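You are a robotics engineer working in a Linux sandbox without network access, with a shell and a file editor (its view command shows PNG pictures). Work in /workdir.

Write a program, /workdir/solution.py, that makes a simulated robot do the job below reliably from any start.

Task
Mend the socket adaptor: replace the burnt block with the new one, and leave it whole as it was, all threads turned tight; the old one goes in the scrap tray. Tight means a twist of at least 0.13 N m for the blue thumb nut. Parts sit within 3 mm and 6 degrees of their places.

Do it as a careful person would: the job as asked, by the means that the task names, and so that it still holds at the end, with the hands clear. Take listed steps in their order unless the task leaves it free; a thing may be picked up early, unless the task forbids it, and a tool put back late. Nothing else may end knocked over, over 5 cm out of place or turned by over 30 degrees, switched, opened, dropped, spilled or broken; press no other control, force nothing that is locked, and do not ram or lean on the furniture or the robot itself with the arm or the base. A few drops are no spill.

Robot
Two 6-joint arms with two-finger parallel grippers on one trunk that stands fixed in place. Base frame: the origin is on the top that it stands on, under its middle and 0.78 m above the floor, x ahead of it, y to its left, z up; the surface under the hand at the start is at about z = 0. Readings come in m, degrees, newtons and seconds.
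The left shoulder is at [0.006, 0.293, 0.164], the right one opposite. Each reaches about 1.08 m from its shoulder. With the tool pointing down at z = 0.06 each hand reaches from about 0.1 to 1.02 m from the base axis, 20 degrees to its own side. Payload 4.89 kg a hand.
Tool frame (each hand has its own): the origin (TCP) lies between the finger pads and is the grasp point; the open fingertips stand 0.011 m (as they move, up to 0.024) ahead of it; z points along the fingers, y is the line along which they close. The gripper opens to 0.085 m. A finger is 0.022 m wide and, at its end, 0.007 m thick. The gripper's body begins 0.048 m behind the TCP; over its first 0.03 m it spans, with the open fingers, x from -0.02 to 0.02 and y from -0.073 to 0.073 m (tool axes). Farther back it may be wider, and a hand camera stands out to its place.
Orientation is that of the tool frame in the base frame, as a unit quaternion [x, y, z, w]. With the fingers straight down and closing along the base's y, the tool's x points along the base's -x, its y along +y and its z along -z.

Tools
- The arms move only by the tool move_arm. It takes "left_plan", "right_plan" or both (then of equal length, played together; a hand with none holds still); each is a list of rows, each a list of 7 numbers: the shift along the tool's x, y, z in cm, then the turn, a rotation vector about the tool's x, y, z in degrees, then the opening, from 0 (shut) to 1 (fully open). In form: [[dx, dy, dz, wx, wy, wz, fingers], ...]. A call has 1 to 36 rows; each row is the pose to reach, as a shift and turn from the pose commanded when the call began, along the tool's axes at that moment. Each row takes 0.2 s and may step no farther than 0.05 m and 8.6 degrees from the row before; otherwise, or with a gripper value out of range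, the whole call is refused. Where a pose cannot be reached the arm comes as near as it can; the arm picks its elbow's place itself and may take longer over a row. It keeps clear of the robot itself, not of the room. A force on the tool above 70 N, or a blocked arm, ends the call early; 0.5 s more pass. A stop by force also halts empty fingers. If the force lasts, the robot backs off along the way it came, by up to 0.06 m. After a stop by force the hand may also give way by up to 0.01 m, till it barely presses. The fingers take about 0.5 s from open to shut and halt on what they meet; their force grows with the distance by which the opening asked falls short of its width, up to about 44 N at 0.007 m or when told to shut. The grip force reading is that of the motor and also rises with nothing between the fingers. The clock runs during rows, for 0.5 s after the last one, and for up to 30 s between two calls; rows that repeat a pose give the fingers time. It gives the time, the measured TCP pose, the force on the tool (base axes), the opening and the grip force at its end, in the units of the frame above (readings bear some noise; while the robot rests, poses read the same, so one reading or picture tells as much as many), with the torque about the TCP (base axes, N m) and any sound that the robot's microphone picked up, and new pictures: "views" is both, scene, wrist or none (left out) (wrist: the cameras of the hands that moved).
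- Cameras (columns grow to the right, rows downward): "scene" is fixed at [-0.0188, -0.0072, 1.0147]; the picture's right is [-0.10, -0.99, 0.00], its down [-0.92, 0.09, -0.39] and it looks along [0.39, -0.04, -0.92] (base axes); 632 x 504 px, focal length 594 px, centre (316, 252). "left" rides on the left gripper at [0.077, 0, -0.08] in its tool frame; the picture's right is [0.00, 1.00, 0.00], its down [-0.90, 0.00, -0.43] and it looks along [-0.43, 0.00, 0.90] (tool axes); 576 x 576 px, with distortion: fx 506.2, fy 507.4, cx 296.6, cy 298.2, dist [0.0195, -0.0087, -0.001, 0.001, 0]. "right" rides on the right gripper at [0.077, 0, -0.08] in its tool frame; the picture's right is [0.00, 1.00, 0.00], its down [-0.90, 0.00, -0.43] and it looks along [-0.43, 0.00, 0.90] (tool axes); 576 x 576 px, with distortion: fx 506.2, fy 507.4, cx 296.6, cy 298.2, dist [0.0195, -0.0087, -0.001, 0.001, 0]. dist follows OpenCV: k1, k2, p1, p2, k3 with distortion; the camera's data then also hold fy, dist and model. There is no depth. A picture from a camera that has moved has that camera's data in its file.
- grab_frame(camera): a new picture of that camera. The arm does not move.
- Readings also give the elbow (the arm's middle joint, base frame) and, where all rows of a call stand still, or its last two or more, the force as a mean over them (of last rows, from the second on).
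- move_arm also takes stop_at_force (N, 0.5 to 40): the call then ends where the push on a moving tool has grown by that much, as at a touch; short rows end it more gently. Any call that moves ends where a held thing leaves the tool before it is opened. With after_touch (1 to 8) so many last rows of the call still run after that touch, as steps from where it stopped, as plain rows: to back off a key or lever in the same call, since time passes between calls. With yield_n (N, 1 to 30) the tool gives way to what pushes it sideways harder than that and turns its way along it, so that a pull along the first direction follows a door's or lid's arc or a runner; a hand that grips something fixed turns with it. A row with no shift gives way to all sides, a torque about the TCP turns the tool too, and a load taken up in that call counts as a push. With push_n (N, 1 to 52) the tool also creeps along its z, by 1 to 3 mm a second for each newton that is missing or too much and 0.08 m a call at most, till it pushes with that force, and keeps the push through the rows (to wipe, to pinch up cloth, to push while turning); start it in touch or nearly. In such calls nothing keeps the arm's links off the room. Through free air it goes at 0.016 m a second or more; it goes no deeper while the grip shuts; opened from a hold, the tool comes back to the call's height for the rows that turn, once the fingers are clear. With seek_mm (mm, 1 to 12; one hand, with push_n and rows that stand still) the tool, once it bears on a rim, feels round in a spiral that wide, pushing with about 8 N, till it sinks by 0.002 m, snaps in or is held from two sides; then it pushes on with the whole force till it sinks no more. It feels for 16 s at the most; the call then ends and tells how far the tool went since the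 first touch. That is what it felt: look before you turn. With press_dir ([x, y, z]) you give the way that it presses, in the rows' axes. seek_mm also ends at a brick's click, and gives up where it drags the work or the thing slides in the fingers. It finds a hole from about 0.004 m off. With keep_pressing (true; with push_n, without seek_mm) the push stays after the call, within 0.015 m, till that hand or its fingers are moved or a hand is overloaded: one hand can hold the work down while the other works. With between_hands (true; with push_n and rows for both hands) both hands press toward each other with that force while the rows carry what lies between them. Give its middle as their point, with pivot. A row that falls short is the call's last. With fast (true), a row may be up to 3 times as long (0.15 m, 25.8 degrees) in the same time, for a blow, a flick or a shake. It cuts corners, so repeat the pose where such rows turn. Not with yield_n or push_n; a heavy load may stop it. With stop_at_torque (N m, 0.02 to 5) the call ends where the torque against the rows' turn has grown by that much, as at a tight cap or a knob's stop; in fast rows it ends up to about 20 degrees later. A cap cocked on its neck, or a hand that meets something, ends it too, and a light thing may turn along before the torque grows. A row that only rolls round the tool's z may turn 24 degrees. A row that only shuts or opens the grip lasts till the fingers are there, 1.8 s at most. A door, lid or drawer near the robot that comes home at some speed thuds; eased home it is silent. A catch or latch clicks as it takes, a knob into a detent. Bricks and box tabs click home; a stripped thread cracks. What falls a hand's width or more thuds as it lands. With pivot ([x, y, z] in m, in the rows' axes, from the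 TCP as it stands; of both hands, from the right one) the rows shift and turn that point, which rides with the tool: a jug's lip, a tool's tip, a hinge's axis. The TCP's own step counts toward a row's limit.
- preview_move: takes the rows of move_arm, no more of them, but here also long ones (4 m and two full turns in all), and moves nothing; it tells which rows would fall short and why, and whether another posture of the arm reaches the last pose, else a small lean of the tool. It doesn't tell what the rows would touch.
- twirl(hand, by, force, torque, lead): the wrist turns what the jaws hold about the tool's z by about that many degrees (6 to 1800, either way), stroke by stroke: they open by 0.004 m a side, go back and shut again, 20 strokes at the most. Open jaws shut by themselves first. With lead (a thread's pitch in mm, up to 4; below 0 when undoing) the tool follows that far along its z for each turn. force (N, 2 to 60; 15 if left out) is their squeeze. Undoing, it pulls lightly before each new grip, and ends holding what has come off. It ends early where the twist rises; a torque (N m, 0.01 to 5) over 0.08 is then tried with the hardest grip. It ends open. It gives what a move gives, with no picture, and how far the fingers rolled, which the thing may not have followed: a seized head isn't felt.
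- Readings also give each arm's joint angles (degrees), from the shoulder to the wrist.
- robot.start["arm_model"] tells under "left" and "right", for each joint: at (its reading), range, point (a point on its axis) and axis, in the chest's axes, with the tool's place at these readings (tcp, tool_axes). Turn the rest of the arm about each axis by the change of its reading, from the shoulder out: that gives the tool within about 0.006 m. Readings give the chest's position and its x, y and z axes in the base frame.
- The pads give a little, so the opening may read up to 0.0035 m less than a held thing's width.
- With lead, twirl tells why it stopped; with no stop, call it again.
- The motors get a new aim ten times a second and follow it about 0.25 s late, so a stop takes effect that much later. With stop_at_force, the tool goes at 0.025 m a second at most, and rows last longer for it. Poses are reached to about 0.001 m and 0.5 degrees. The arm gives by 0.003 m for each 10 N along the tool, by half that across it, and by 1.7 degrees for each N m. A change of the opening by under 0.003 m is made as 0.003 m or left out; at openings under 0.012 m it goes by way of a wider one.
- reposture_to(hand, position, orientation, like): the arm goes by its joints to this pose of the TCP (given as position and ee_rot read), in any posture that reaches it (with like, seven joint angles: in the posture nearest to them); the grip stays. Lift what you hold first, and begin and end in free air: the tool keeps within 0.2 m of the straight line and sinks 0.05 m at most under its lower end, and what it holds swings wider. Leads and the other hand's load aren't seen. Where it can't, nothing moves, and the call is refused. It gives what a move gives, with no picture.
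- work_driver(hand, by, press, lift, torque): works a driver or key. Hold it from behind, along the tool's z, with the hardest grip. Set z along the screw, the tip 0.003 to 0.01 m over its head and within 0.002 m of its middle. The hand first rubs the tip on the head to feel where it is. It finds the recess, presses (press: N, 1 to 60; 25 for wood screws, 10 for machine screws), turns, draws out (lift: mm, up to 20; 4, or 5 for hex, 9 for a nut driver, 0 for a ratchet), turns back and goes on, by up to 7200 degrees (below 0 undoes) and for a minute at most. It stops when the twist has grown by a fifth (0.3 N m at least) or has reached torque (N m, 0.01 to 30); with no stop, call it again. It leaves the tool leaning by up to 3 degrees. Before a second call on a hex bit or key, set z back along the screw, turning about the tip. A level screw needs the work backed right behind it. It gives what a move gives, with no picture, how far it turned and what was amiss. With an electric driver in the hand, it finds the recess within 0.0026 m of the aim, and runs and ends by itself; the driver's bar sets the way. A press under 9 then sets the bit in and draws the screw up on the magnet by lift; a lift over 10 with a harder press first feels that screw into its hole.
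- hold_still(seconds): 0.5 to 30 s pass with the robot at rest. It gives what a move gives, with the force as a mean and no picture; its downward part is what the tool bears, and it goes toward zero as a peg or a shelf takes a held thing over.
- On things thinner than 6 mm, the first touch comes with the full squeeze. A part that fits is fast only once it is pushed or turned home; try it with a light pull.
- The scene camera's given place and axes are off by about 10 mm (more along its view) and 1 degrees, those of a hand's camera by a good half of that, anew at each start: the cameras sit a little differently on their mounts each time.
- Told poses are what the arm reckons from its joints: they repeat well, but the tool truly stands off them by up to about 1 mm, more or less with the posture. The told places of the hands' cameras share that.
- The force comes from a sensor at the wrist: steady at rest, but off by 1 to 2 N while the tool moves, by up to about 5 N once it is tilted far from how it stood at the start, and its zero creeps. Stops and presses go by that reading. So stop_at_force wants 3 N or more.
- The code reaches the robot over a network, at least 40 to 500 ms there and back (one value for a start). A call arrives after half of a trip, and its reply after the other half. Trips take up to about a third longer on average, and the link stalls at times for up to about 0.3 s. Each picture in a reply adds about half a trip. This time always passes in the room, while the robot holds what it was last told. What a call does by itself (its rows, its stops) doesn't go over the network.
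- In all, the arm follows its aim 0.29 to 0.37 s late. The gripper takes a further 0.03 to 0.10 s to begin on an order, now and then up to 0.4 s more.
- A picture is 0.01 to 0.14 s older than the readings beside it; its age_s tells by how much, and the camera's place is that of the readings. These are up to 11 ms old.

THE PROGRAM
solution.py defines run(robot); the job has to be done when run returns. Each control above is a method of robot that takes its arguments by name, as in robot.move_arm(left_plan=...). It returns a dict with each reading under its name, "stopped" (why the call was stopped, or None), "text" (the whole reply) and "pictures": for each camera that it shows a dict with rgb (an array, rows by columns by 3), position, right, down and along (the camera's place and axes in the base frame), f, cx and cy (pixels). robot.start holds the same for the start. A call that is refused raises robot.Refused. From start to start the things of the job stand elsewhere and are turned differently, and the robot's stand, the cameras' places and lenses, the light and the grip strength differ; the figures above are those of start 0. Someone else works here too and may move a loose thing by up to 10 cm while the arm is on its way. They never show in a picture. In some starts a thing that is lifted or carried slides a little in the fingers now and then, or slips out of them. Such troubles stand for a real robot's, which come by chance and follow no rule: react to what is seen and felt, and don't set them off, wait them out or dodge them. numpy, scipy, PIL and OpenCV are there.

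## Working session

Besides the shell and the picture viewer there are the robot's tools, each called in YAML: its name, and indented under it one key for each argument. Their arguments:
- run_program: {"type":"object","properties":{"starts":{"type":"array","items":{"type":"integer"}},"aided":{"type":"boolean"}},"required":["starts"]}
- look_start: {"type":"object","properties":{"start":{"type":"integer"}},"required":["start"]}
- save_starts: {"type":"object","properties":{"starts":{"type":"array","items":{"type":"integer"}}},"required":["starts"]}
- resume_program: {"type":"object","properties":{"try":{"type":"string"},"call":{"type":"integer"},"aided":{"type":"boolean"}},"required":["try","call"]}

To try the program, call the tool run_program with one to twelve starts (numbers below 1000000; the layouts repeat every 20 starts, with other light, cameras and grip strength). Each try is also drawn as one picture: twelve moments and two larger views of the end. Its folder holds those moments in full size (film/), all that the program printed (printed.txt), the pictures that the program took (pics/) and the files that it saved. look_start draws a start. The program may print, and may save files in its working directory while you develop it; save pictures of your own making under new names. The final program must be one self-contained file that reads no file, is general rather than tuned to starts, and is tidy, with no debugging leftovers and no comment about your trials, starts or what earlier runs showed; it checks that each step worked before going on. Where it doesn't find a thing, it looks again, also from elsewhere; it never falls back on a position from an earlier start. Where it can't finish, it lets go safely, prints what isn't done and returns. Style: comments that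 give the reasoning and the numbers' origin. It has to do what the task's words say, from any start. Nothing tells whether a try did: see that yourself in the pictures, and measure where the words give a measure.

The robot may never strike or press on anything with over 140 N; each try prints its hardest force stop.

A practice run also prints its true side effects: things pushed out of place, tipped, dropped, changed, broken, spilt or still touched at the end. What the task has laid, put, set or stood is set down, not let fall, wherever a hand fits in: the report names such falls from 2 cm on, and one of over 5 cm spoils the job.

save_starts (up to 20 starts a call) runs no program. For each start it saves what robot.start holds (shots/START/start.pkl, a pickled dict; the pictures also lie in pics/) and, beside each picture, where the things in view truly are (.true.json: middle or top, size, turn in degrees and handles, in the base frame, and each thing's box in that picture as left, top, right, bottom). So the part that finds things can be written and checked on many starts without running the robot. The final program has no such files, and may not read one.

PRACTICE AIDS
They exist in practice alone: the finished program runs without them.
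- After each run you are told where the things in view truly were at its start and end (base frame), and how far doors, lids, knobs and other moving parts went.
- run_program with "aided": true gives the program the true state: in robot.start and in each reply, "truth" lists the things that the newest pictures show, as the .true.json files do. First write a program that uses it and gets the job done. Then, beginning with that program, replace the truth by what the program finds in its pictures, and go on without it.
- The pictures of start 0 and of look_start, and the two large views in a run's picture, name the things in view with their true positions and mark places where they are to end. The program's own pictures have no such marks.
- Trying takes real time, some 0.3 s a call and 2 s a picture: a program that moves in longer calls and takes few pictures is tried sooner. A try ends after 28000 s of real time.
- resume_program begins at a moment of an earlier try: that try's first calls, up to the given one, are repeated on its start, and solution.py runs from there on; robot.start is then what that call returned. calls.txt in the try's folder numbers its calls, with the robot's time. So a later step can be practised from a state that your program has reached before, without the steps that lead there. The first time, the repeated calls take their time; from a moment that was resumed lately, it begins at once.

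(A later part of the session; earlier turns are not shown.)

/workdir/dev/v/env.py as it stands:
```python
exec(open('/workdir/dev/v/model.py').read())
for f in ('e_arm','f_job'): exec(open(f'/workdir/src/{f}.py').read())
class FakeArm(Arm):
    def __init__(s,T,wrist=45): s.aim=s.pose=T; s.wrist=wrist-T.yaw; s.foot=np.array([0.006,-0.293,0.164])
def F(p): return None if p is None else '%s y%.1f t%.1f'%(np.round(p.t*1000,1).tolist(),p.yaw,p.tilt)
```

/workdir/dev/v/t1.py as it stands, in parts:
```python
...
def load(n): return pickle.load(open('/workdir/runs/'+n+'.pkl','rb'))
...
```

View /workdir/runs/020_start121/film.png

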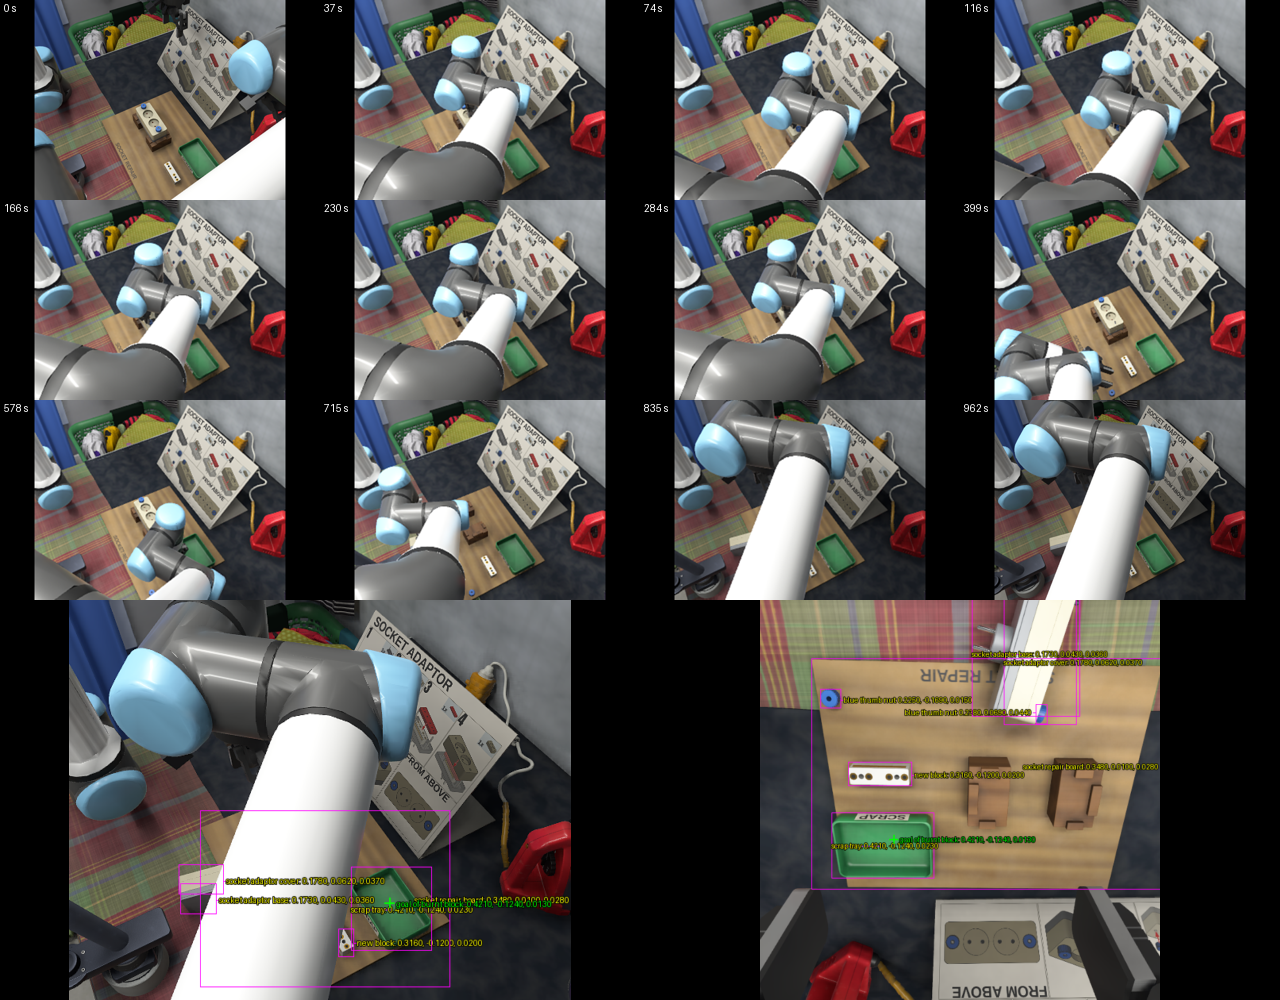

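```bash
cd /workdir && f=runs/020_start121/log.txt; sed -n '/^6[0-9] .*PIC/,/^240 /p' $f | grep -v '>> find\|>> near\|>> locate\|>> range' | sed 's/Mz.*STOP/STOP/; s/Mz.*//; s/ newblo.*sca//' | cut -c1-175 | awk 'NR<=48'
```

```text
63 PIC newblo[315, -145, 20] y-90 t0; guapla[335, 39, 79] y-89 t0; adacov[335, 39, 80] y-90 t0; thunut[335, 95, 102] y-90 t0; thunut[334, 18, 131] y-144 t0; adabas[335, 39, 60
   >> check_grasp  -> True grasp [-0.3, -0.4, 14.8] y-0.0 t0.0 
64 126s [260] move 8 {'stop_at_force': 3.0} [333.9, 18.0, 114.1] y-0.2 t0.4 w18.9 F [0.3, -0.1, 1.3] STOP row 8 touch 
65 127s [265] move 1  [333.8, 17.9, 113.7] y-0.2 t0.4 w32.0 F [-0.2, -0.2, -1.1] 
66 128s [269] move 3  [334.0, 18.3, 148.8] y-0.2 t0.4 w31.6 F [0.3, 0.3, 0.0] 
   >> plan_grip <NUT [334.0, 18.1, 98.2] y-0.0 t0.0> -> Grip [334.0, 18.1, 112.1] y-0.0 t0.0 op31 room-7.2  
67 129s [270] move 2  [334.1, 18.4, 148.7] y0.3 t0.3 w31.6 F [0.2, -0.2, 0.1] 
68 PIC newblo[315, -145, 20] y-90 t0; guapla[335, 38, 83] y-90 t3; adacov[335, 37, 83] y-90 t3; thunut[335, 94, 102] y-90 t3; thunut[334, 18, 97] y-148 t3; adabas[335, 36, 64]
69 131s [274] move 4  [334.1, 18.4, 148.6] y90.4 t0.3 w31.6 F [0.0, 0.2, -0.3] 
70 PIC newblo[315, -145, 20] y-90 t0; guapla[335, 38, 83] y-90 t3; adacov[335, 37, 83] y-90 t3; thunut[335, 94, 102] y-90 t3; thunut[334, 18, 97] y-148 t3; adabas[335, 36, 64]
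   >> plan_grip <NUT [334.1, 18.7, 102.7] y-0.0 t0.0> -> Grip [334.1, 18.7, 116.6] y90.0 t0.0 op31 room-2.7  
71 133s [277] move 2  [334.1, 18.4, 148.7] y90.2 t0.4 w31.6 F [0.1, 0.5, -0.4] 
72 136s [283] move 7 {'stop_at_force': 4.0} [333.9, 19.4, 124.3] y90.2 t0.5 w31.6 F [0.3, 0.1, 0.4] STOP row 7 touch 
73 137s [289] move 2  [333.9, 19.3, 124.3] y90.2 t0.3 w31.6 F [0.0, 0.0, 0.3] 
74 PIC newblo[315, -145, 20] y-90 t0; guapla[335, 38, 83] y-90 t3; adacov[335, 37, 83] y-90 t3; thunut[335, 94, 103] y-90 t3; thunut[334, 18, 96] y-148 t3; adabas[335, 36, 64]
75 138s [296] move 1  [333.6, 19.8, 126.7] y90.2 t0.4 w0.0 F [-1.0, -0.1, 6.7] 
76 139s [301] move 1  [333.6, 19.7, 126.7] y90.2 t0.3 w30.8 F [0.3, -0.2, 0.1] 
   >> take <NUT [334.0, 18.5, 102.7] y-0.0 t0.0> -> False  
   >> plan_grip <NUT [334.0, 18.5, 102.7] y-0.0 t0.0> -> Grip [334.0, 18.5, 116.6] y90.0 t0.0 op31 room-2.7  
77 141s [303] move 2  [334.3, 18.9, 148.7] y90.2 t0.3 w30.8 F [0.4, 0.2, -0.3] 
78 142s [304] move 2  [334.4, 18.8, 148.7] y89.7 t0.4 w30.8 F [0.4, 0.1, -0.7] 
79 PIC newblo[315, -145, 20] y-90 t0; guapla[335, 38, 83] y-90 t3; adacov[335, 37, 83] y-90 t3; thunut[335, 94, 102] y-90 t3; thunut[334, 19, 97] y-148 t3; adabas[335, 36, 64]
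80 144s [307] move 4  [334.1, 18.9, 148.5] y-0.5 t0.4 w30.8 F [0.1, 0.1, -0.4] 
81 PIC newblo[315, -145, 20] y-90 t0; guapla[335, 38, 83] y-90 t3; adacov[335, 37, 83] y-90 t3; thunut[335, 94, 102] y-90 t3; thunut[334, 19, 97] y-148 t3; adabas[335, 36, 64]
   >> plan_grip <NUT [334.0, 18.8, 102.4] y-0.0 t0.0> -> Grip [334.0, 18.8, 116.3] y-0.0 t0.0 op31 room-2.9  
82 146s [311] move 2  [334.1, 18.9, 148.5] y-0.2 t0.4 w30.8 F [-0.1, 0.2, -0.4] 
83 148s [317] move 7 {'stop_at_force': 4.0} [334.3, 18.9, 122.9] y-0.2 t0.5 w30.8 F [0.5, 0.9, 1.0] STOP row 7 touch 
84 149s [323] move 2  [334.2, 18.7, 123.0] y-0.2 t0.5 w30.8 F [0.4, 0.5, -0.1] 
85 PIC newblo[315, -145, 20] y-90 t0; guapla[335, 36, 83] y-90 t3; adacov[335, 35, 83] y-90 t3; thunut[335, 93, 102] y-90 t3; thunut[334, 17, 97] y-148 t3; adabas[335, 34, 64]
86 150s [330] move 1  [334.1, 18.4, 126.3] y-0.2 t0.0 w0.0 F [-0.8, -0.4, 7.7] 
87 152s [335] move 1  [334.0, 18.4, 126.4] y-0.2 t0.1 w30.8 F [0.2, -0.1, -0.6] 
   >> take <NUT [333.1, 17.0, 102.4] y-0.0 t0.0> -> False  
   >> plan_grip <NUT [333.1, 17.0, 102.4] y-0.0 t0.0> -> Grip [333.1, 17.0, 116.3] y-0.0 t0.0 op31 room-2.9  
88 153s [337] move 3  [333.6, 18.2, 149.0] y-0.2 t0.1 w30.8 F [0.0, 0.3, -0.2] 
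89 154s [338] move 2  [332.7, 16.6, 148.9] y0.3 t0.1 w30.8 F [0.0, 0.1, -0.3] 
90 PIC newblo[315, -145, 20] y-90 t0; guapla[336, 41, 79] y-90 t0; adacov[336, 40, 80] y-90 t0; thunut[336, 96, 102] y-90 t0; thunut[335, 28, 92] y-157 t0; adabas[336, 40, 60]
91 157s [342] move 4  [332.7, 16.6, 148.7] y90.3 t0.0 w30.8 F [0.3, 0.3, -0.3] 
92 PIC newblo[315, -145, 20] y-90 t0; guapla[336, 41, 79] y-90 t0; adacov[336, 40, 80] y-90 t0; thunut[336, 96, 102] y-90 t0; thunut[335, 28, 92] y-157 t0; adabas[336, 40, 60]
   >> plan_grip <NUT [334.8, 28.0, 98.2] y-0.0 t0.0> -> Grip [334.8, 28.0, 112.1] y90.0 t0.0 op31 room-7.2  
93 159s [346] move 2  [334.8, 28.1, 148.7] y90.2 t0.0 w30.8 F [0.1, -0.3, 0.0] 
94 161s [352] move 8 {'stop_at_force': 4.0} [334.7, 28.0, 119.4] y90.2 t0.0 w30.8 F [0.0, -0.1, 1.0] STOP row 8 touch 
95 162s [360] move 2  [334.7, 28.0, 119.4] y90.2 t0.0 w30.8 F [0.0, -0.2, 0.6] 
96 PIC newblo[315, -145, 20] y-90 t0; guapla[336, 41, 79] y-90 t0; adacov[336, 40, 80] y-90 t0; thunut[336, 96, 102] y-90 t0; thunut[335, 28, 92] y-157 t0; adabas[336, 40, 60]
97 164s [370] move 1  [334.9, 28.2, 121.7] y90.3 t0.0 w0.0 F [-0.9, -0.5, 6.4] 
98 166s [377] move 1  [334.9, 28.2, 121.7] y90.2 t0.0 w30.8 F [0.2, 0.0, 0.3] 
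   >> take <NUT [335.1, 27.6, 98.2] y-0.0 t0.0> -> False  
   >> plan_grip <NUT [335.1, 27.6, 98.2] y-0.0 t0.0> -> Grip [335.1, 27.6, 112.1] y90.0 t0.0 op31 room-7.2  
99 167s [379] move 3  [334.7, 28.3, 148.6] y90.2 t0.0 w30.8 F [0.1, -0.1, -0.5] 
```

```bash
cd /workdir && for r in 121 122; do f=runs/020_start$r/log.txt; sed -n '/^8[0-9] /,/^245 /p' $f | grep '>> plan_grip\|>> drag\|>> take \|!!\|>> range' | cut -c1-150 | head -30; echo; done
```

```text
   >> range_nut <NUT [334.0, 18.8, 102.4] y-0.0 t0.0> -> True [334.0, 18.8, 102.4] y-0.0 t0.0 
   >> plan_grip <NUT [334.0, 18.8, 102.4] y-0.0 t0.0> -> Grip [334.0, 18.8, 116.3] y-0.0 t0.0 op31 room-2.9  
   >> take <NUT [333.1, 17.0, 102.4] y-0.0 t0.0> -> False  
   >> plan_grip <NUT [333.1, 17.0, 102.4] y-0.0 t0.0> -> Grip [333.1, 17.0, 116.3] y-0.0 t0.0 op31 room-2.9  
   >> range_nut <NUT [334.8, 28.0, 98.2] y-0.0 t0.0> -> True [334.8, 28.0, 98.2] y-0.0 t0.0 
   >> plan_grip <NUT [334.8, 28.0, 98.2] y-0.0 t0.0> -> Grip [334.8, 28.0, 112.1] y90.0 t0.0 op31 room-7.2  
   >> take <NUT [335.1, 27.6, 98.2] y-0.0 t0.0> -> False  
   >> plan_grip <NUT [335.1, 27.6, 98.2] y-0.0 t0.0> -> Grip [335.1, 27.6, 112.1] y90.0 t0.0 op31 room-7.2  
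   >> range_nut <NUT [325.4, 28.1, 98.2] y-0.0 t0.0> -> True [325.4, 28.1, 98.2] y-0.0 t0.0 
   >> plan_grip <NUT [325.4, 28.1, 98.2] y-0.0 t0.0> -> Grip [325.4, 28.1, 112.1] y-0.0 t0.0 op31 room-7.2  
   >> take <NUT [325.1, 28.0, 98.2] y-0.0 t0.0> -> False  
   >> plan_grip <NUT [325.1, 28.0, 98.2] y-0.0 t0.0> -> Grip [325.1, 28.0, 112.1] y-0.0 t0.0 op31 room-7.2  
   >> range_nut <NUT [325.9, 31.9, 98.2] y-0.0 t0.0> -> True [325.9, 31.9, 98.2] y-0.0 t0.0 
   >> plan_grip <NUT [325.9, 31.9, 98.2] y-0.0 t0.0> -> Grip [325.9, 31.9, 112.1] y90.0 t0.0 op31 room-7.2  
   >> take <NUT [326.2, 32.0, 98.2] y-0.0 t0.0> -> False  
   >> plan_grip <NUT [326.2, 32.0, 98.2] y-0.0 t0.0> -> Grip [326.2, 32.0, 112.1] y90.0 t0.0 op31 room-7.2  
   >> range_nut <NUT [325.9, 31.8, 98.2] y-0.0 t0.0> -> True [325.9, 31.8, 98.2] y-0.0 t0.0 
   >> plan_grip <NUT [325.9, 31.8, 98.2] y-0.0 t0.0> -> Grip [325.9, 31.8, 112.1] y-0.0 t0.0 op31 room-7.2  
   >> take <NUT [325.4, 31.9, 98.2] y-0.0 t0.0> -> False  
   >> plan_grip <NUT [325.4, 31.9, 98.2] y-0.0 t0.0> -> Grip [325.4, 31.9, 112.1] y-0.0 t0.0 op31 room-7.2  
   >> range_nut <NUT [326.8, 38.0, 98.2] y-0.0 t0.0> -> True [326.8, 38.0, 98.2] y-0.0 t0.0 
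   >> plan_grip <NUT [326.8, 38.0, 98.2] y-0.0 t0.0> -> Grip [326.8, 38.0, 112.1] y90.0 t0.0 op31 room-7.2  
   >> take <NUT [326.8, 37.8, 98.2] y-0.0 t0.0> -> False  
   >> plan_grip <NUT [326.8, 37.8, 98.2] y-0.0 t0.0> -> Grip [326.8, 37.8, 112.1] y90.0 t0.0 op31 room-7.2  
   >> range_nut <NUT [325.5, 37.9, 98.2] y-0.0 t0.0> -> True [325.5, 37.9, 98.2] y-0.0 t0.0 
   >> plan_grip <NUT [325.5, 37.9, 98.2] y-0.0 t0.0> -> Grip [325.5, 37.9, 112.1] y-0.0 t0.0 op31 room-7.2  
   >> take <NUT [325.4, 37.7, 98.2] y-0.0 t0.0> -> False  
   >> plan_grip <NUT [325.4, 37.7, 98.2] y-0.0 t0.0> -> Grip [325.4, 37.7, 112.1] y-0.0 t0.0 op31 room-7.2  
   >> range_nut <NUT [325.6, 45.1, 98.2] y-0.0 t0.0> -> True [325.6, 45.1, 98.2] y-0.0 t0.0 
   >> plan_grip <NUT [325.6, 45.1, 98.2] y-0.0 t0.0> -> Grip [325.6, 45.1, 112.1] y90.0 t0.0 op31 room-7.2  

   >> range_nut <NUT [336.0, 17.0, 103.4] y-0.0 t0.0> -> True [336.0, 17.0, 103.4] y-0.0 t0.0 
   >> plan_grip <NUT [336.0, 17.0, 103.4] y-0.0 t0.0> -> Grip [336.0, 17.0, 117.3] y-15.0 t0.0 op31 room-2.0  
   >> take <NUT [335.6, 16.9, 103.4] y-0.0 t0.0> -> False  
   >> plan_grip <NUT [335.6, 16.9, 103.4] y-0.0 t0.0> -> Grip [335.6, 16.9, 117.3] y-15.0 t0.0 op31 room-2.0  
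   >> range_nut <NUT [337.0, 21.9, 98.2] y-0.0 t0.0> -> True [337.0, 21.9, 98.2] y-0.0 t0.0 
   >> plan_grip <NUT [337.0, 21.9, 98.2] y-0.0 t0.0> -> Grip [337.0, 21.9, 112.1] y75.0 t0.0 op31 room-7.2  
   >> take <NUT [337.2, 22.2, 98.2] y-0.0 t0.0> -> False  
   >> plan_grip <NUT [337.2, 22.2, 98.2] y-0.0 t0.0> -> Grip [337.2, 22.2, 112.1] y75.0 t0.0 op31 room-7.2  
   >> range_nut <NUT [339.9, 22.0, 98.2] y-0.0 t0.0> -> True [339.9, 22.0, 98.2] y-0.0 t0.0 
   >> plan_grip <NUT [339.9, 22.0, 98.2] y-0.0 t0.0> -> Grip [339.9, 22.0, 112.1] y-15.0 t0.0 op31 room-7.2  
   >> take <NUT [339.5, 21.7, 98.2] y-0.0 t0.0> -> False  
   >> plan_grip <NUT [339.5, 21.7, 98.2] y-0.0 t0.0> -> Grip [339.5, 21.7, 112.1] y-15.0 t0.0 op31 room-7.2  
   >> range_nut <NUT [339.8, 22.0, 98.2] y-0.0 t0.0> -> True [339.8, 22.0, 98.2] y-0.0 t0.0 
   >> plan_grip <NUT [339.8, 22.0, 98.2] y-0.0 t0.0> -> Grip [339.8, 22.0, 112.1] y75.0 t0.0 op31 room-7.2  
   >> take <NUT [339.9, 22.1, 98.2] y-0.0 t0.0> -> False  
   >> plan_grip <NUT [339.9, 22.1, 98.2] y-0.0 t0.0> -> Grip [339.9, 22.1, 112.1] y75.0 t0.0 op31 room-7.2  
   >> range_nut <NUT [344.6, 20.8, 98.2] y-0.0 t0.0> -> True [344.6, 20.8, 98.2] y-0.0 t0.0 
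   >> plan_grip <NUT [344.6, 20.8, 98.2] y-0.0 t0.0> -> Grip [344.6, 20.8, 112.1] y-15.0 t0.0 op31 room-7.2  
   >> take <NUT [344.7, 20.5, 98.2] y-0.0 t0.0> -> False  
   >> plan_grip <NUT [344.7, 20.5, 98.2] y-0.0 t0.0> -> Grip [344.7, 20.5, 112.1] y-15.0 t0.0 op31 room-7.2  
   >> range_nut <NUT [344.8, 23.0, 98.2] y-0.0 t0.0> -> True [344.8, 23.0, 98.2] y-0.0 t0.0 
   >> plan_grip <NUT [344.8, 23.0, 98.2] y-0.0 t0.0> -> Grip [344.8, 23.0, 112.1] y75.0 t0.0 op31 room-7.2  
   >> take <NUT [344.7, 23.1, 98.2] y-0.0 t0.0> -> False  
   >> plan_grip <NUT [344.7, 23.1, 98.2] y-0.0 t0.0> -> Grip [344.7, 23.1, 112.1] y75.0 t0.0 op31 room-7.2  
   >> range_nut <NUT [343.5, 23.0, 98.2] y-0.0 t0.0> -> True [343.5, 23.0, 98.2] y-0.0 t0.0 
   >> plan_grip <NUT [343.5, 23.0, 98.2] y-0.0 t0.0> -> Grip [343.5, 23.0, 112.1] y-15.0 t0.0 op31 room-7.2  
   >> take <NUT [343.6, 22.8, 98.2] y-0.0 t0.0> -> False  
   >> plan_grip <NUT [343.6, 22.8, 98.2] y-0.0 t0.0> -> Grip [343.6, 22.8, 112.1] y-15.0 t0.0 op31 room-7.2  
   >> range_nut <NUT [344.6, 26.0, 98.2] y-0.0 t0.0> -> True [344.6, 26.0, 98.2] y-0.0 t0.0 
   >> plan_grip <NUT [344.6, 26.0, 98.2] y-0.0 t0.0> -> Grip [344.6, 26.0, 112.1] y75.0 t0.0 op31 room-7.2  
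```

```bash
cd /workdir && f=runs/020_start121/log.txt; sed -n '/^168 /,/^176 /p;/^218 /,/^240 /p' $f | grep -v '>> find\|>> near\|>> locate\|>> range' | sed 's/Mz.*STOP/STOP/; s/Mz.*//; s/newblo.*adacov/adacov/; s/adabas.*//' | cut -c1-150; python3 dev/crops.py /tmp/c1.png 020_start121:nut:0:10:30:10
```

```text
168 251s [620] move 4  [324.7, 46.1, 149.0] y-0.3 t0.2 w30.8 F [-0.1, 0.4, -0.2] 
169 PIC adacov[336, 58, 80] y-91 t0; thunut[336, 114, 102] y-91 t0; thunut[326, 46, 92] y-158 t0; 
   >> plan_grip <NUT [325.8, 45.4, 98.2] y-0.0 t0.0> -> Grip [325.8, 45.4, 112.1] y-0.0 t0.0 op31 room-7.2  
170 253s [624] move 2  [325.9, 45.6, 149.1] y-0.2 t0.2 w30.8 F [-0.1, 0.1, -0.5] 
171 255s [629] move 8 {'stop_at_force': 4.0} [325.8, 45.4, 119.3] y-0.2 t0.1 w30.8 F [0.4, 0.4, 0.9] STOP row 8 touch 
172 256s [639] move 2  [325.8, 45.4, 119.3] y-0.2 t0.1 w30.8 F [0.1, 0.5, 0.1] 
173 PIC adacov[336, 58, 80] y-91 t0; thunut[336, 114, 102] y-91 t0; thunut[326, 46, 92] y-158 t0; 
174 258s [647] move 1  [326.4, 43.5, 123.0] y-0.3 t0.3 w0.0 F [0.3, 0.3, -0.4] STOP row 1 force on the tool passed its limit at 70 N (the readings are
175 259s [649] move 1  [326.5, 43.6, 123.2] y-0.3 t0.3 w30.8 F [0.1, 0.2, -0.4] 
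   >> take <NUT [325.5, 45.3, 98.2] y-0.0 t0.0> -> False  
   >> plan_grip <NUT [325.5, 45.3, 98.2] y-0.0 t0.0> -> Grip [325.5, 45.3, 112.1] y-0.0 t0.0 op31 room-7.2  
176 260s [651] move 3  [326.5, 43.7, 149.2] y-0.3 t0.3 w30.8 F [0.0, 0.2, -0.8] 
218 312s [824] move 1  [333.9, 58.9, 120.3] y45.2 t0.3 w17.2 F [-0.6, -0.2, 2.9] 
   >> hold <NUT [334.0, 58.6, 98.2] y-0.1 t0.0> -> None grasp [0.1, 0.0, 22.1] y-0.0 t0.0 
219 313s [828] move 3  [333.6, 58.5, 158.6] y45.2 t0.3 w17.2 F [0.0, 0.2, -0.4] 
   >> take <NUT [334.0, 58.6, 98.2] y-0.1 t0.0> -> True  
   >> free_place <NUT [334.0, 58.6, 98.2] y-0.1 t0.0> -> [214.7, 40.3, 21.2] y-0.3 t0.0  
220 316s [836] move 7  [214.5, 41.2, 159.3] y-0.8 t0.0 w17.2 F [0.2, 0.3, -0.4] 
221 PIC adacov[340, 71, 79] y-91 t0; thunut[341, 127, 102] y-91 t0; thunut[213, 41, 131] y156 t0; 
   >> check_grasp  -> True grasp [0.1, -0.5, 23.9] y-0.0 t0.0 
222 322s [851] move 26 {'stop_at_force': 3.0} [214.7, 41.3, 43.4] y-0.7 t0.0 w17.2 F [-0.1, -0.4, 0.7] STOP row 25 touch ['stops so far: 1, the hardes
223 323s [854] move 1  [214.7, 41.3, 43.3] y-0.7 t0.0 w30.8 F [-0.1, -0.1, 0.0] 
224 325s [857] move 6  [214.5, 41.0, 149.2] y-0.7 t0.0 w30.8 F [0.3, 0.1, 0.1] 
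   >> set_down  -> True  
   >> plan_grip <NUT [214.6, 40.8, 21.2] y-0.7 t0.0> -> Grip [214.6, 40.8, 35.1] y-0.7 t0.0 op31 room50.6  
225 326s [859] move 2  [214.5, 41.0, 149.1] y-0.7 t0.0 w30.8 F [0.3, -0.1, 0.0] 
226 PIC adacov[340, 71, 80] y-91 t0; thunut[341, 127, 102] y-91 t0; thunut[214, 42, 15] y157 t0; 
227 328s [862] move 4  [214.6, 41.0, 148.9] y89.4 t0.2 w30.8 F [0.1, 0.2, -0.1] 
228 PIC adacov[340, 71, 80] y-91 t0; thunut[341, 127, 102] y-91 t0; thunut[214, 42, 15] y157 t0; 
   >> plan_grip <NUT [213.4, 41.6, 21.2] y-0.7 t0.0> -> Grip [213.4, 41.6, 35.1] y89.3 t0.0 op31 room18.1  
229 330s [865] move 2  [213.8, 41.4, 148.9] y89.4 t0.2 w30.8 F [-0.1, 0.3, -0.2] 
230 335s [872] move 23 {'stop_at_force': 4.0} [213.5, 42.2, 35.3] y89.4 t0.2 w30.8 F [0.1, 0.1, 0.1] 
231 PIC adacov[340, 71, 80] y-91 t0; thunut[341, 127, 102] y-91 t0; thunut[214, 42, 15] y157 t0; 
232 336s [876] move 1  [213.5, 42.1, 35.4] y89.4 t0.2 w17.7 F [-0.2, 0.1, 0.2] 
   >> hold <NUT [213.7, 41.8, 21.2] y-0.7 t0.0> -> None grasp [0.3, 0.0, 14.2] y-0.0 t0.0 
233 338s [880] move 6  [213.0, 41.4, 150.8] y89.4 t0.2 w17.7 F [0.3, 0.4, -0.3] 
   >> take <NUT [213.7, 41.8, 21.2] y-0.7 t0.0> -> True  
   >> pick <NUT [213.7, 41.8, 21.2] y-0.7 t0.0> -> None  
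   >> free_place <NUT [213.7, 41.8, 21.2] y-0.7 t0.0> -> [214.7, 40.3, 21.2] y-0.3 t0.0  
234 343s [893] move 13  [214.7, 40.6, 151.2] y-0.5 t0.3 w17.7 F [-0.2, 0.5, 0.1] 
235 PIC adacov[340, 71, 80] y-91 t0; thunut[341, 127, 102] y-91 t0; thunut[215, 41, 131] y67 t0; 
   >> check_grasp  -> True grasp [0.3, -0.2, 14.3] y-0.0 t0.0 
236 349s [908] move 27 {'stop_at_force': 3.0} [214.9, 40.9, 35.2] y-0.3 t0.3 w17.7 F [-0.5, 0.1, 0.5] STOP row 26 touch ['stops so far: 1, the hardest
237 350s [911] move 1  [214.9, 40.8, 35.1] y-0.3 t0.2 w30.4 F [-0.5, 0.2, -0.1] 
238 352s [914] move 6  [214.5, 40.1, 148.5] y-0.3 t0.3 w30.8 F [-0.1, 0.2, -0.3] 
   >> set_down  -> True  
   >> plan_grip <NUT [214.6, 40.7, 21.2] y-0.3 t0.0> -> Grip [214.6, 40.7, 35.1] y-0.3 t0.0 op31 room51.0  
239 353s [915] move 2  [214.6, 40.1, 148.4] y-0.3 t0.3 w30.8 F [0.0, 0.5, -0.2] 
240 PIC adacov[340, 71, 80] y-91 t0; thunut[341, 127, 102] y-91 t0; thunut[215, 41, 15] y67 t0; 
```

```bash
cd /workdir && f=runs/020_start121/log.txt; sed -n '/^332 /,/^341 /p' $f | grep -v '>> find\|>> near' | cut -c1-200 | uniq -c | head -20; echo;  sed -n '/^256 /,/^272 /p' $f | grep -v '>> find\|>> near' | sed 's/newblo.*adacov/adacov/; s/adabas.*//;s/\[.stops so.*//' | cut -c1-190; f=runs/020_start122/log.txt; sed -n '/^428 /,/^434 /p' $f | grep -v '>> find\|>> near' | cut -c1-200 | uniq -c | head
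```

```text
      1 332 PIC newblo[316, -120, 20] y-91 t0; adacov[340, 71, 80] y-91 t0; thunut[341, 127, 102] y-91 t0; thunut[225, -169, 15] y22 t0; scrtra[421, -124, 23] y-91 t0; adabas[340, 71, 60] y-91 t0;
      1    >> anywhere <FAKE [316.0, -120.2, 31.3] y88.7 t0.0> -> True  
      1    >> plan_grip <FAKE [316.0, -120.2, 31.3] y88.7 t0.0> -> Grip [316.0, -120.2, 40.8] y88.7 t0.0 op34 room22.9  
      1 333 536s [1222] move 2  [315.7, -120.1, 148.3] y88.9 t0.3 w33.7 F [0.4, -0.2, 0.3] Mz -0.01 j7 -59.1  ['stops so far: 1, the hardest at 70 N']
      1 334 PIC newblo[316, -120, 20] y-91 t0; adacov[340, 71, 80] y-91 t0; thunut[341, 127, 102] y-91 t0; thunut[225, -169, 15] y22 t0; scrtra[421, -124, 23] y-91 t0; adabas[340, 71, 60] y-91 t0;
      1    >> locate <FAKE [315.8, -120.1, 30.9] y88.7 t0.0> -> None  
      1    >> plan_turn <FAKE [315.8, -120.1, 30.9] y88.7 t0.0> -> None  
      1    >> plan_grip <FAKE [315.8, -120.1, 30.9] y88.7 t0.0> -> Grip [315.8, -120.1, 40.5] y88.7 t0.0 op34 room22.6  
      1 335 537s [1224] move 2  [315.7, -120.2, 148.3] y88.9 t0.1 w33.7 F [0.2, -0.3, 0.5] Mz -0.01 j7 -59.1  ['stops so far: 1, the hardest at 70 N']
      1 336 542s [1229] move 22 {'stop_at_force': 4.0} [316.2, -119.9, 40.2] y88.9 t0.1 w33.7 F [-0.1, 0.4, 0.9] Mz 0.0 j7 -59.1  ['stops so far: 1, the hardest at 70 N']
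      1 337 PIC newblo[316, -120, 20] y-91 t0; adacov[340, 71, 80] y-91 t0; thunut[341, 127, 102] y-91 t0; thunut[225, -169, 15] y22 t0; scrtra[421, -124, 23] y-91 t0; adabas[340, 71, 60] y-91 t0;
      1 338 543s [1231] move 1  [316.2, -119.9, 40.4] y88.4 t0.1 w21.9 F [0.2, 0.5, 0.4] Mz -0.01 j7 -58.6  ['stops so far: 1, the hardest at 70 N']
      1    >> hold <FAKE [316.3, -120.2, 31.3] y88.7 t0.0> -> None grasp [0.3, 0.0, 9.1] y-0.0 t0.0 
      1 339 545s [1234] move 6  [315.9, -119.5, 156.6] y88.4 t0.1 w21.9 F [0.0, 0.0, -0.6] Mz -0.03 j7 -58.6  ['stops so far: 1, the hardest at 70 N']
      1    >> take <FAKE [316.3, -120.2, 31.3] y88.7 t0.0> -> True  
      2    !! free_place Trouble('there is no free place for the new block')
      1 340 578s [1298] move 30 {'stop_at_force': 3.0} [316.4, -119.7, 40.4] y88.4 t0.1 w21.9 F [-0.3, 0.2, 1.9] Mz 0.0 j7 -58.6 STOP row 26 touch ['stops so far: 1, the hardest at 70 N']
      1 341 579s [1300] move 1  [316.4, -119.7, 40.4] y88.4 t0.1 w33.7 F [0.1, 0.8, 0.2] Mz 0.0 j7 -58.6  ['stops so far: 1, the hardest at 70 N']

256 391s [1001] move 6  [223.8, -170.0, 149.0] y-0.3 t0.2 w30.8 F [0.2, 0.7, -0.5] Mz -0.01 j7 30.4  
   >> set_down  -> True  
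   >> plan_grip <FAKE [224.3, -169.8, 21.2] y-0.3 t0.0> -> Grip [224.3, -169.8, 35.1] y-0.3 t0.0 op31 room53.3  
257 392s [1003] move 2  [224.4, -169.2, 148.9] y-0.3 t0.2 w30.8 F [-0.1, 0.8, -0.7] Mz -0.01 j7 30.5  
258 PIC adacov[340, 71, 80] y-91 t0; thunut[341, 127, 102] y-91 t0; thunut[225, -170, 15] y67 t0; scrtra[421, -124, 23] y-91 t0; 
259 394s [1006] move 4  [224.4, -169.1, 148.8] y90.0 t0.3 w30.8 F [0.0, -0.1, -0.6] Mz -0.02 j7 -60.0  
260 PIC adacov[340, 71, 80] y-91 t0; thunut[341, 127, 102] y-91 t0; thunut[225, -170, 15] y67 t0; scrtra[421, -124, 23] y-91 t0; 
   >> range_nut <FAKE [224.3, -169.8, 21.2] y-0.3 t0.0> -> True [224.3, -169.8, 21.2] y-0.3 t0.0 
   >> locate <FAKE [224.3, -169.8, 21.2] y-0.3 t0.0> -> None  
   >> plan_turn <FAKE [224.3, -169.8, 21.2] y-0.3 t0.0> -> Quarter [210.7, -160.9, 33.3] y146.7 t55.0 [239.4, -179.7, 34.9] y146.7 t35.0  
261 397s [1010] move 9  [210.7, -161.2, 148.5] y146.6 t0.3 w30.8 F [0.3, 0.1, -0.1] Mz 0.0 j7 -113.3  
262 399s [1013] move 8  [211.2, -161.1, 149.3] y146.7 t55.0 w30.8 F [0.1, -0.1, 2.6] Mz -0.02 j7 -66.2  
263 404s [1021] move 24 {'stop_at_force': 4.0} [210.6, -161.5, 33.3] y146.8 t55.0 w30.4 F [0.2, -0.4, 3.1] Mz -0.01 j7 -66.1  
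264 406s [1025] move 1  [210.6, -161.4, 33.4] y146.8 t55.0 w18.4 F [0.1, 0.1, 3.8] Mz -0.06 j7 -66.1  
   >> hold <FAKE [224.3, -169.8, 21.2] y-0.3 t0.0> -> None grasp [-0.6, -0.0, 20.2] y159.6 t55.0 
265 407s [1029] move 3  [210.5, -161.0, 62.3] y146.7 t54.9 w18.4 F [0.3, 0.2, 2.4] Mz -0.04 j7 -66.1  
266 410s [1036] move 13  [239.7, -179.6, 62.9] y146.8 t35.1 w18.0 F [1.8, 1.1, -1.6] Mz 0.11 j7 -146.5  
267 412s [1041] move 7 {'stop_at_force': 3.0} [240.2, -179.6, 35.5] y146.8 t34.9 w18.0 F [1.9, 1.0, -0.9] Mz 0.15 j7 -146.4 STOP row 7 touch 
268 413s [1044] move 1  [240.2, -179.6, 35.4] y146.8 t34.9 w50.3 F [1.9, 1.2, -1.6] Mz 0.16 j7 -146.4  
269 415s [1046] move 6  [239.5, -179.9, 149.4] y146.8 t34.9 w50.8 F [2.0, 1.1, -1.9] Mz 0.14 j7 -146.4  
270 417s [1048] move 6  [239.6, -179.7, 149.0] y146.6 t0.2 w50.8 F [0.0, -0.1, 0.0] Mz -0.01 j7 -119.9  
   >> turn_over <NUT_SIDE [224.3, -169.8, 28.2] y56.7 t0.0> -> None  
   >> plan_grip <NUT_SIDE [224.3, -169.8, 28.2] y56.7 t0.0> -> Grip [224.3, -169.8, 37.9] y56.7 t0.0 op24 room26.8  
271 421s [1053] move 13  [224.0, -169.4, 148.7] y56.8 t0.3 w23.6 F [0.0, 0.0, -0.3] Mz -0.03 j7 -26.4  
272 PIC adacov[340, 71, 80] y-91 t0; thunut[341, 127, 102] y-91 t0; thunut[224, -171, 18] y58 t90; scrtra[421, -124, 23] y-91 t0; 
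      1 428 PIC newblo[233, -169, 20] y-91 t0; adacov[464, 29, 26] y-90 t0; thunut[303, -149, 15] y35 t0; thunut[474, 17, 38] y-156 t0; burblo[336, 41, 64] y-90 t0; adabas[336, 41, 60] y-90 t0; scrtra[420, -1
      1    >> locate <FAKE [463.9, 30.1, 42.5] y89.5 t0.0> -> None  
      1    >> plan_turn <FAKE [463.9, 30.1, 42.5] y89.5 t0.0> -> None  
      1    >> plan_grip <FAKE [463.9, 30.1, 42.5] y89.5 t0.0> -> Grip [463.9, 30.1, 41.1] y89.5 t0.0 op70 room15.0  
      1 429 854s [1808] move 2  [464.6, 30.6, 149.1] y89.7 t0.4 w70.3 F [1.1, 0.2, -0.5] Mz 0.02 j7 -54.2  
      1 430 859s [1812] move 22 {'stop_at_force': 4.0} [463.9, 30.1, 40.6] y89.7 t0.4 w70.3 F [1.0, 0.3, 0.0] Mz 0.02 j7 -54.2  
      1 431 PIC newblo[233, -169, 20] y-91 t0; adacov[464, 29, 26] y-90 t0; thunut[303, -149, 15] y35 t0; thunut[474, 17, 38] y-156 t0; adabas[336, 41, 60] y-90 t0; scrtra[420, -145, 23] y-90 t0;
      1 432 862s [1818] move 1  [463.8, 30.3, 41.0] y89.6 t0.4 w58.0 F [1.0, 0.2, -0.1] Mz 0.02 j7 -54.4  
      1    >> hold <FAKE [464.0, 30.1, 42.5] y89.6 t0.0> -> None grasp [0.2, 0.0, -1.5] y-0.0 t0.0 
      1 433 864s [1823] move 6  [463.4, 30.0, 156.3] y89.6 t0.4 w58.0 F [1.3, 0.4, -1.2] Mz 0.01 j7 -54.4  
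```

```bash
cd /workdir && python3 - <<'E'
import pickle,numpy as np,glob
np.set_printoptions(precision=3,suppress=True,linewidth=150)
for n in (0,1,4,13):
    s=pickle.load(open(f'shots/{n}/start.pkl','rb')); m=s['arm_model']['right']
    print(n,s['chest position'],np.array(m['point'])[0], np.array(s['arm_model']['left']['point'])[0])
s=pickle.load(open('shots/0/start.pkl','rb')); m=s['arm_model']['right']
for k in range(len(m['at'])): print(m['at'][k],m['range'][k],np.array(m['point'][k]),np.array(m['axis'][k]))
print(m['tcp'])
E
```

```text
0 [-0.0001, -0.0, 0.1641] [ 0.06 -0.42  0.  ] [0.06 0.42 0.  ]
1 [-0.0, -0.0, 0.1641] [ 0.06 -0.42  0.  ] [0.06 0.42 0.  ]
4 [0.0, 0.0001, 0.1641] [ 0.06 -0.42  0.  ] [0.06 0.42 0.  ]
13 [-0.0, -0.0, 0.1641] [ 0.06 -0.42  0.  ] [0.06 0.42 0.  ]
-11.09 [-170.0, 170.0] [ 0.06 -0.42  0.  ] [0. 0. 1.]
-1.67 [-95.0, 112.0] [ 0.086 -0.285  0.   ] [0.192 0.981 0.   ]
0.0 [0.0, 0.0] [ 0.086 -0.285  0.   ] [0. 0. 0.]
95.31 [2.0, 164.0] [ 0.049 -0.411  0.425] [0.192 0.981 0.   ]
93.7 [-66.0, 273.0] [ 0.433 -0.486  0.4  ] [-0.192 -0.981  0.   ]
90.14 [-170.0, 170.0] [ 0.458 -0.361  0.4  ] [-0.981  0.192 -0.001]
-11.18 [-175.0, 175.0] [ 0.556 -0.381  0.3  ] [ 0.001 -0.003 -1.   ]
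[0.5558, -0.3812, 0.1581]
```

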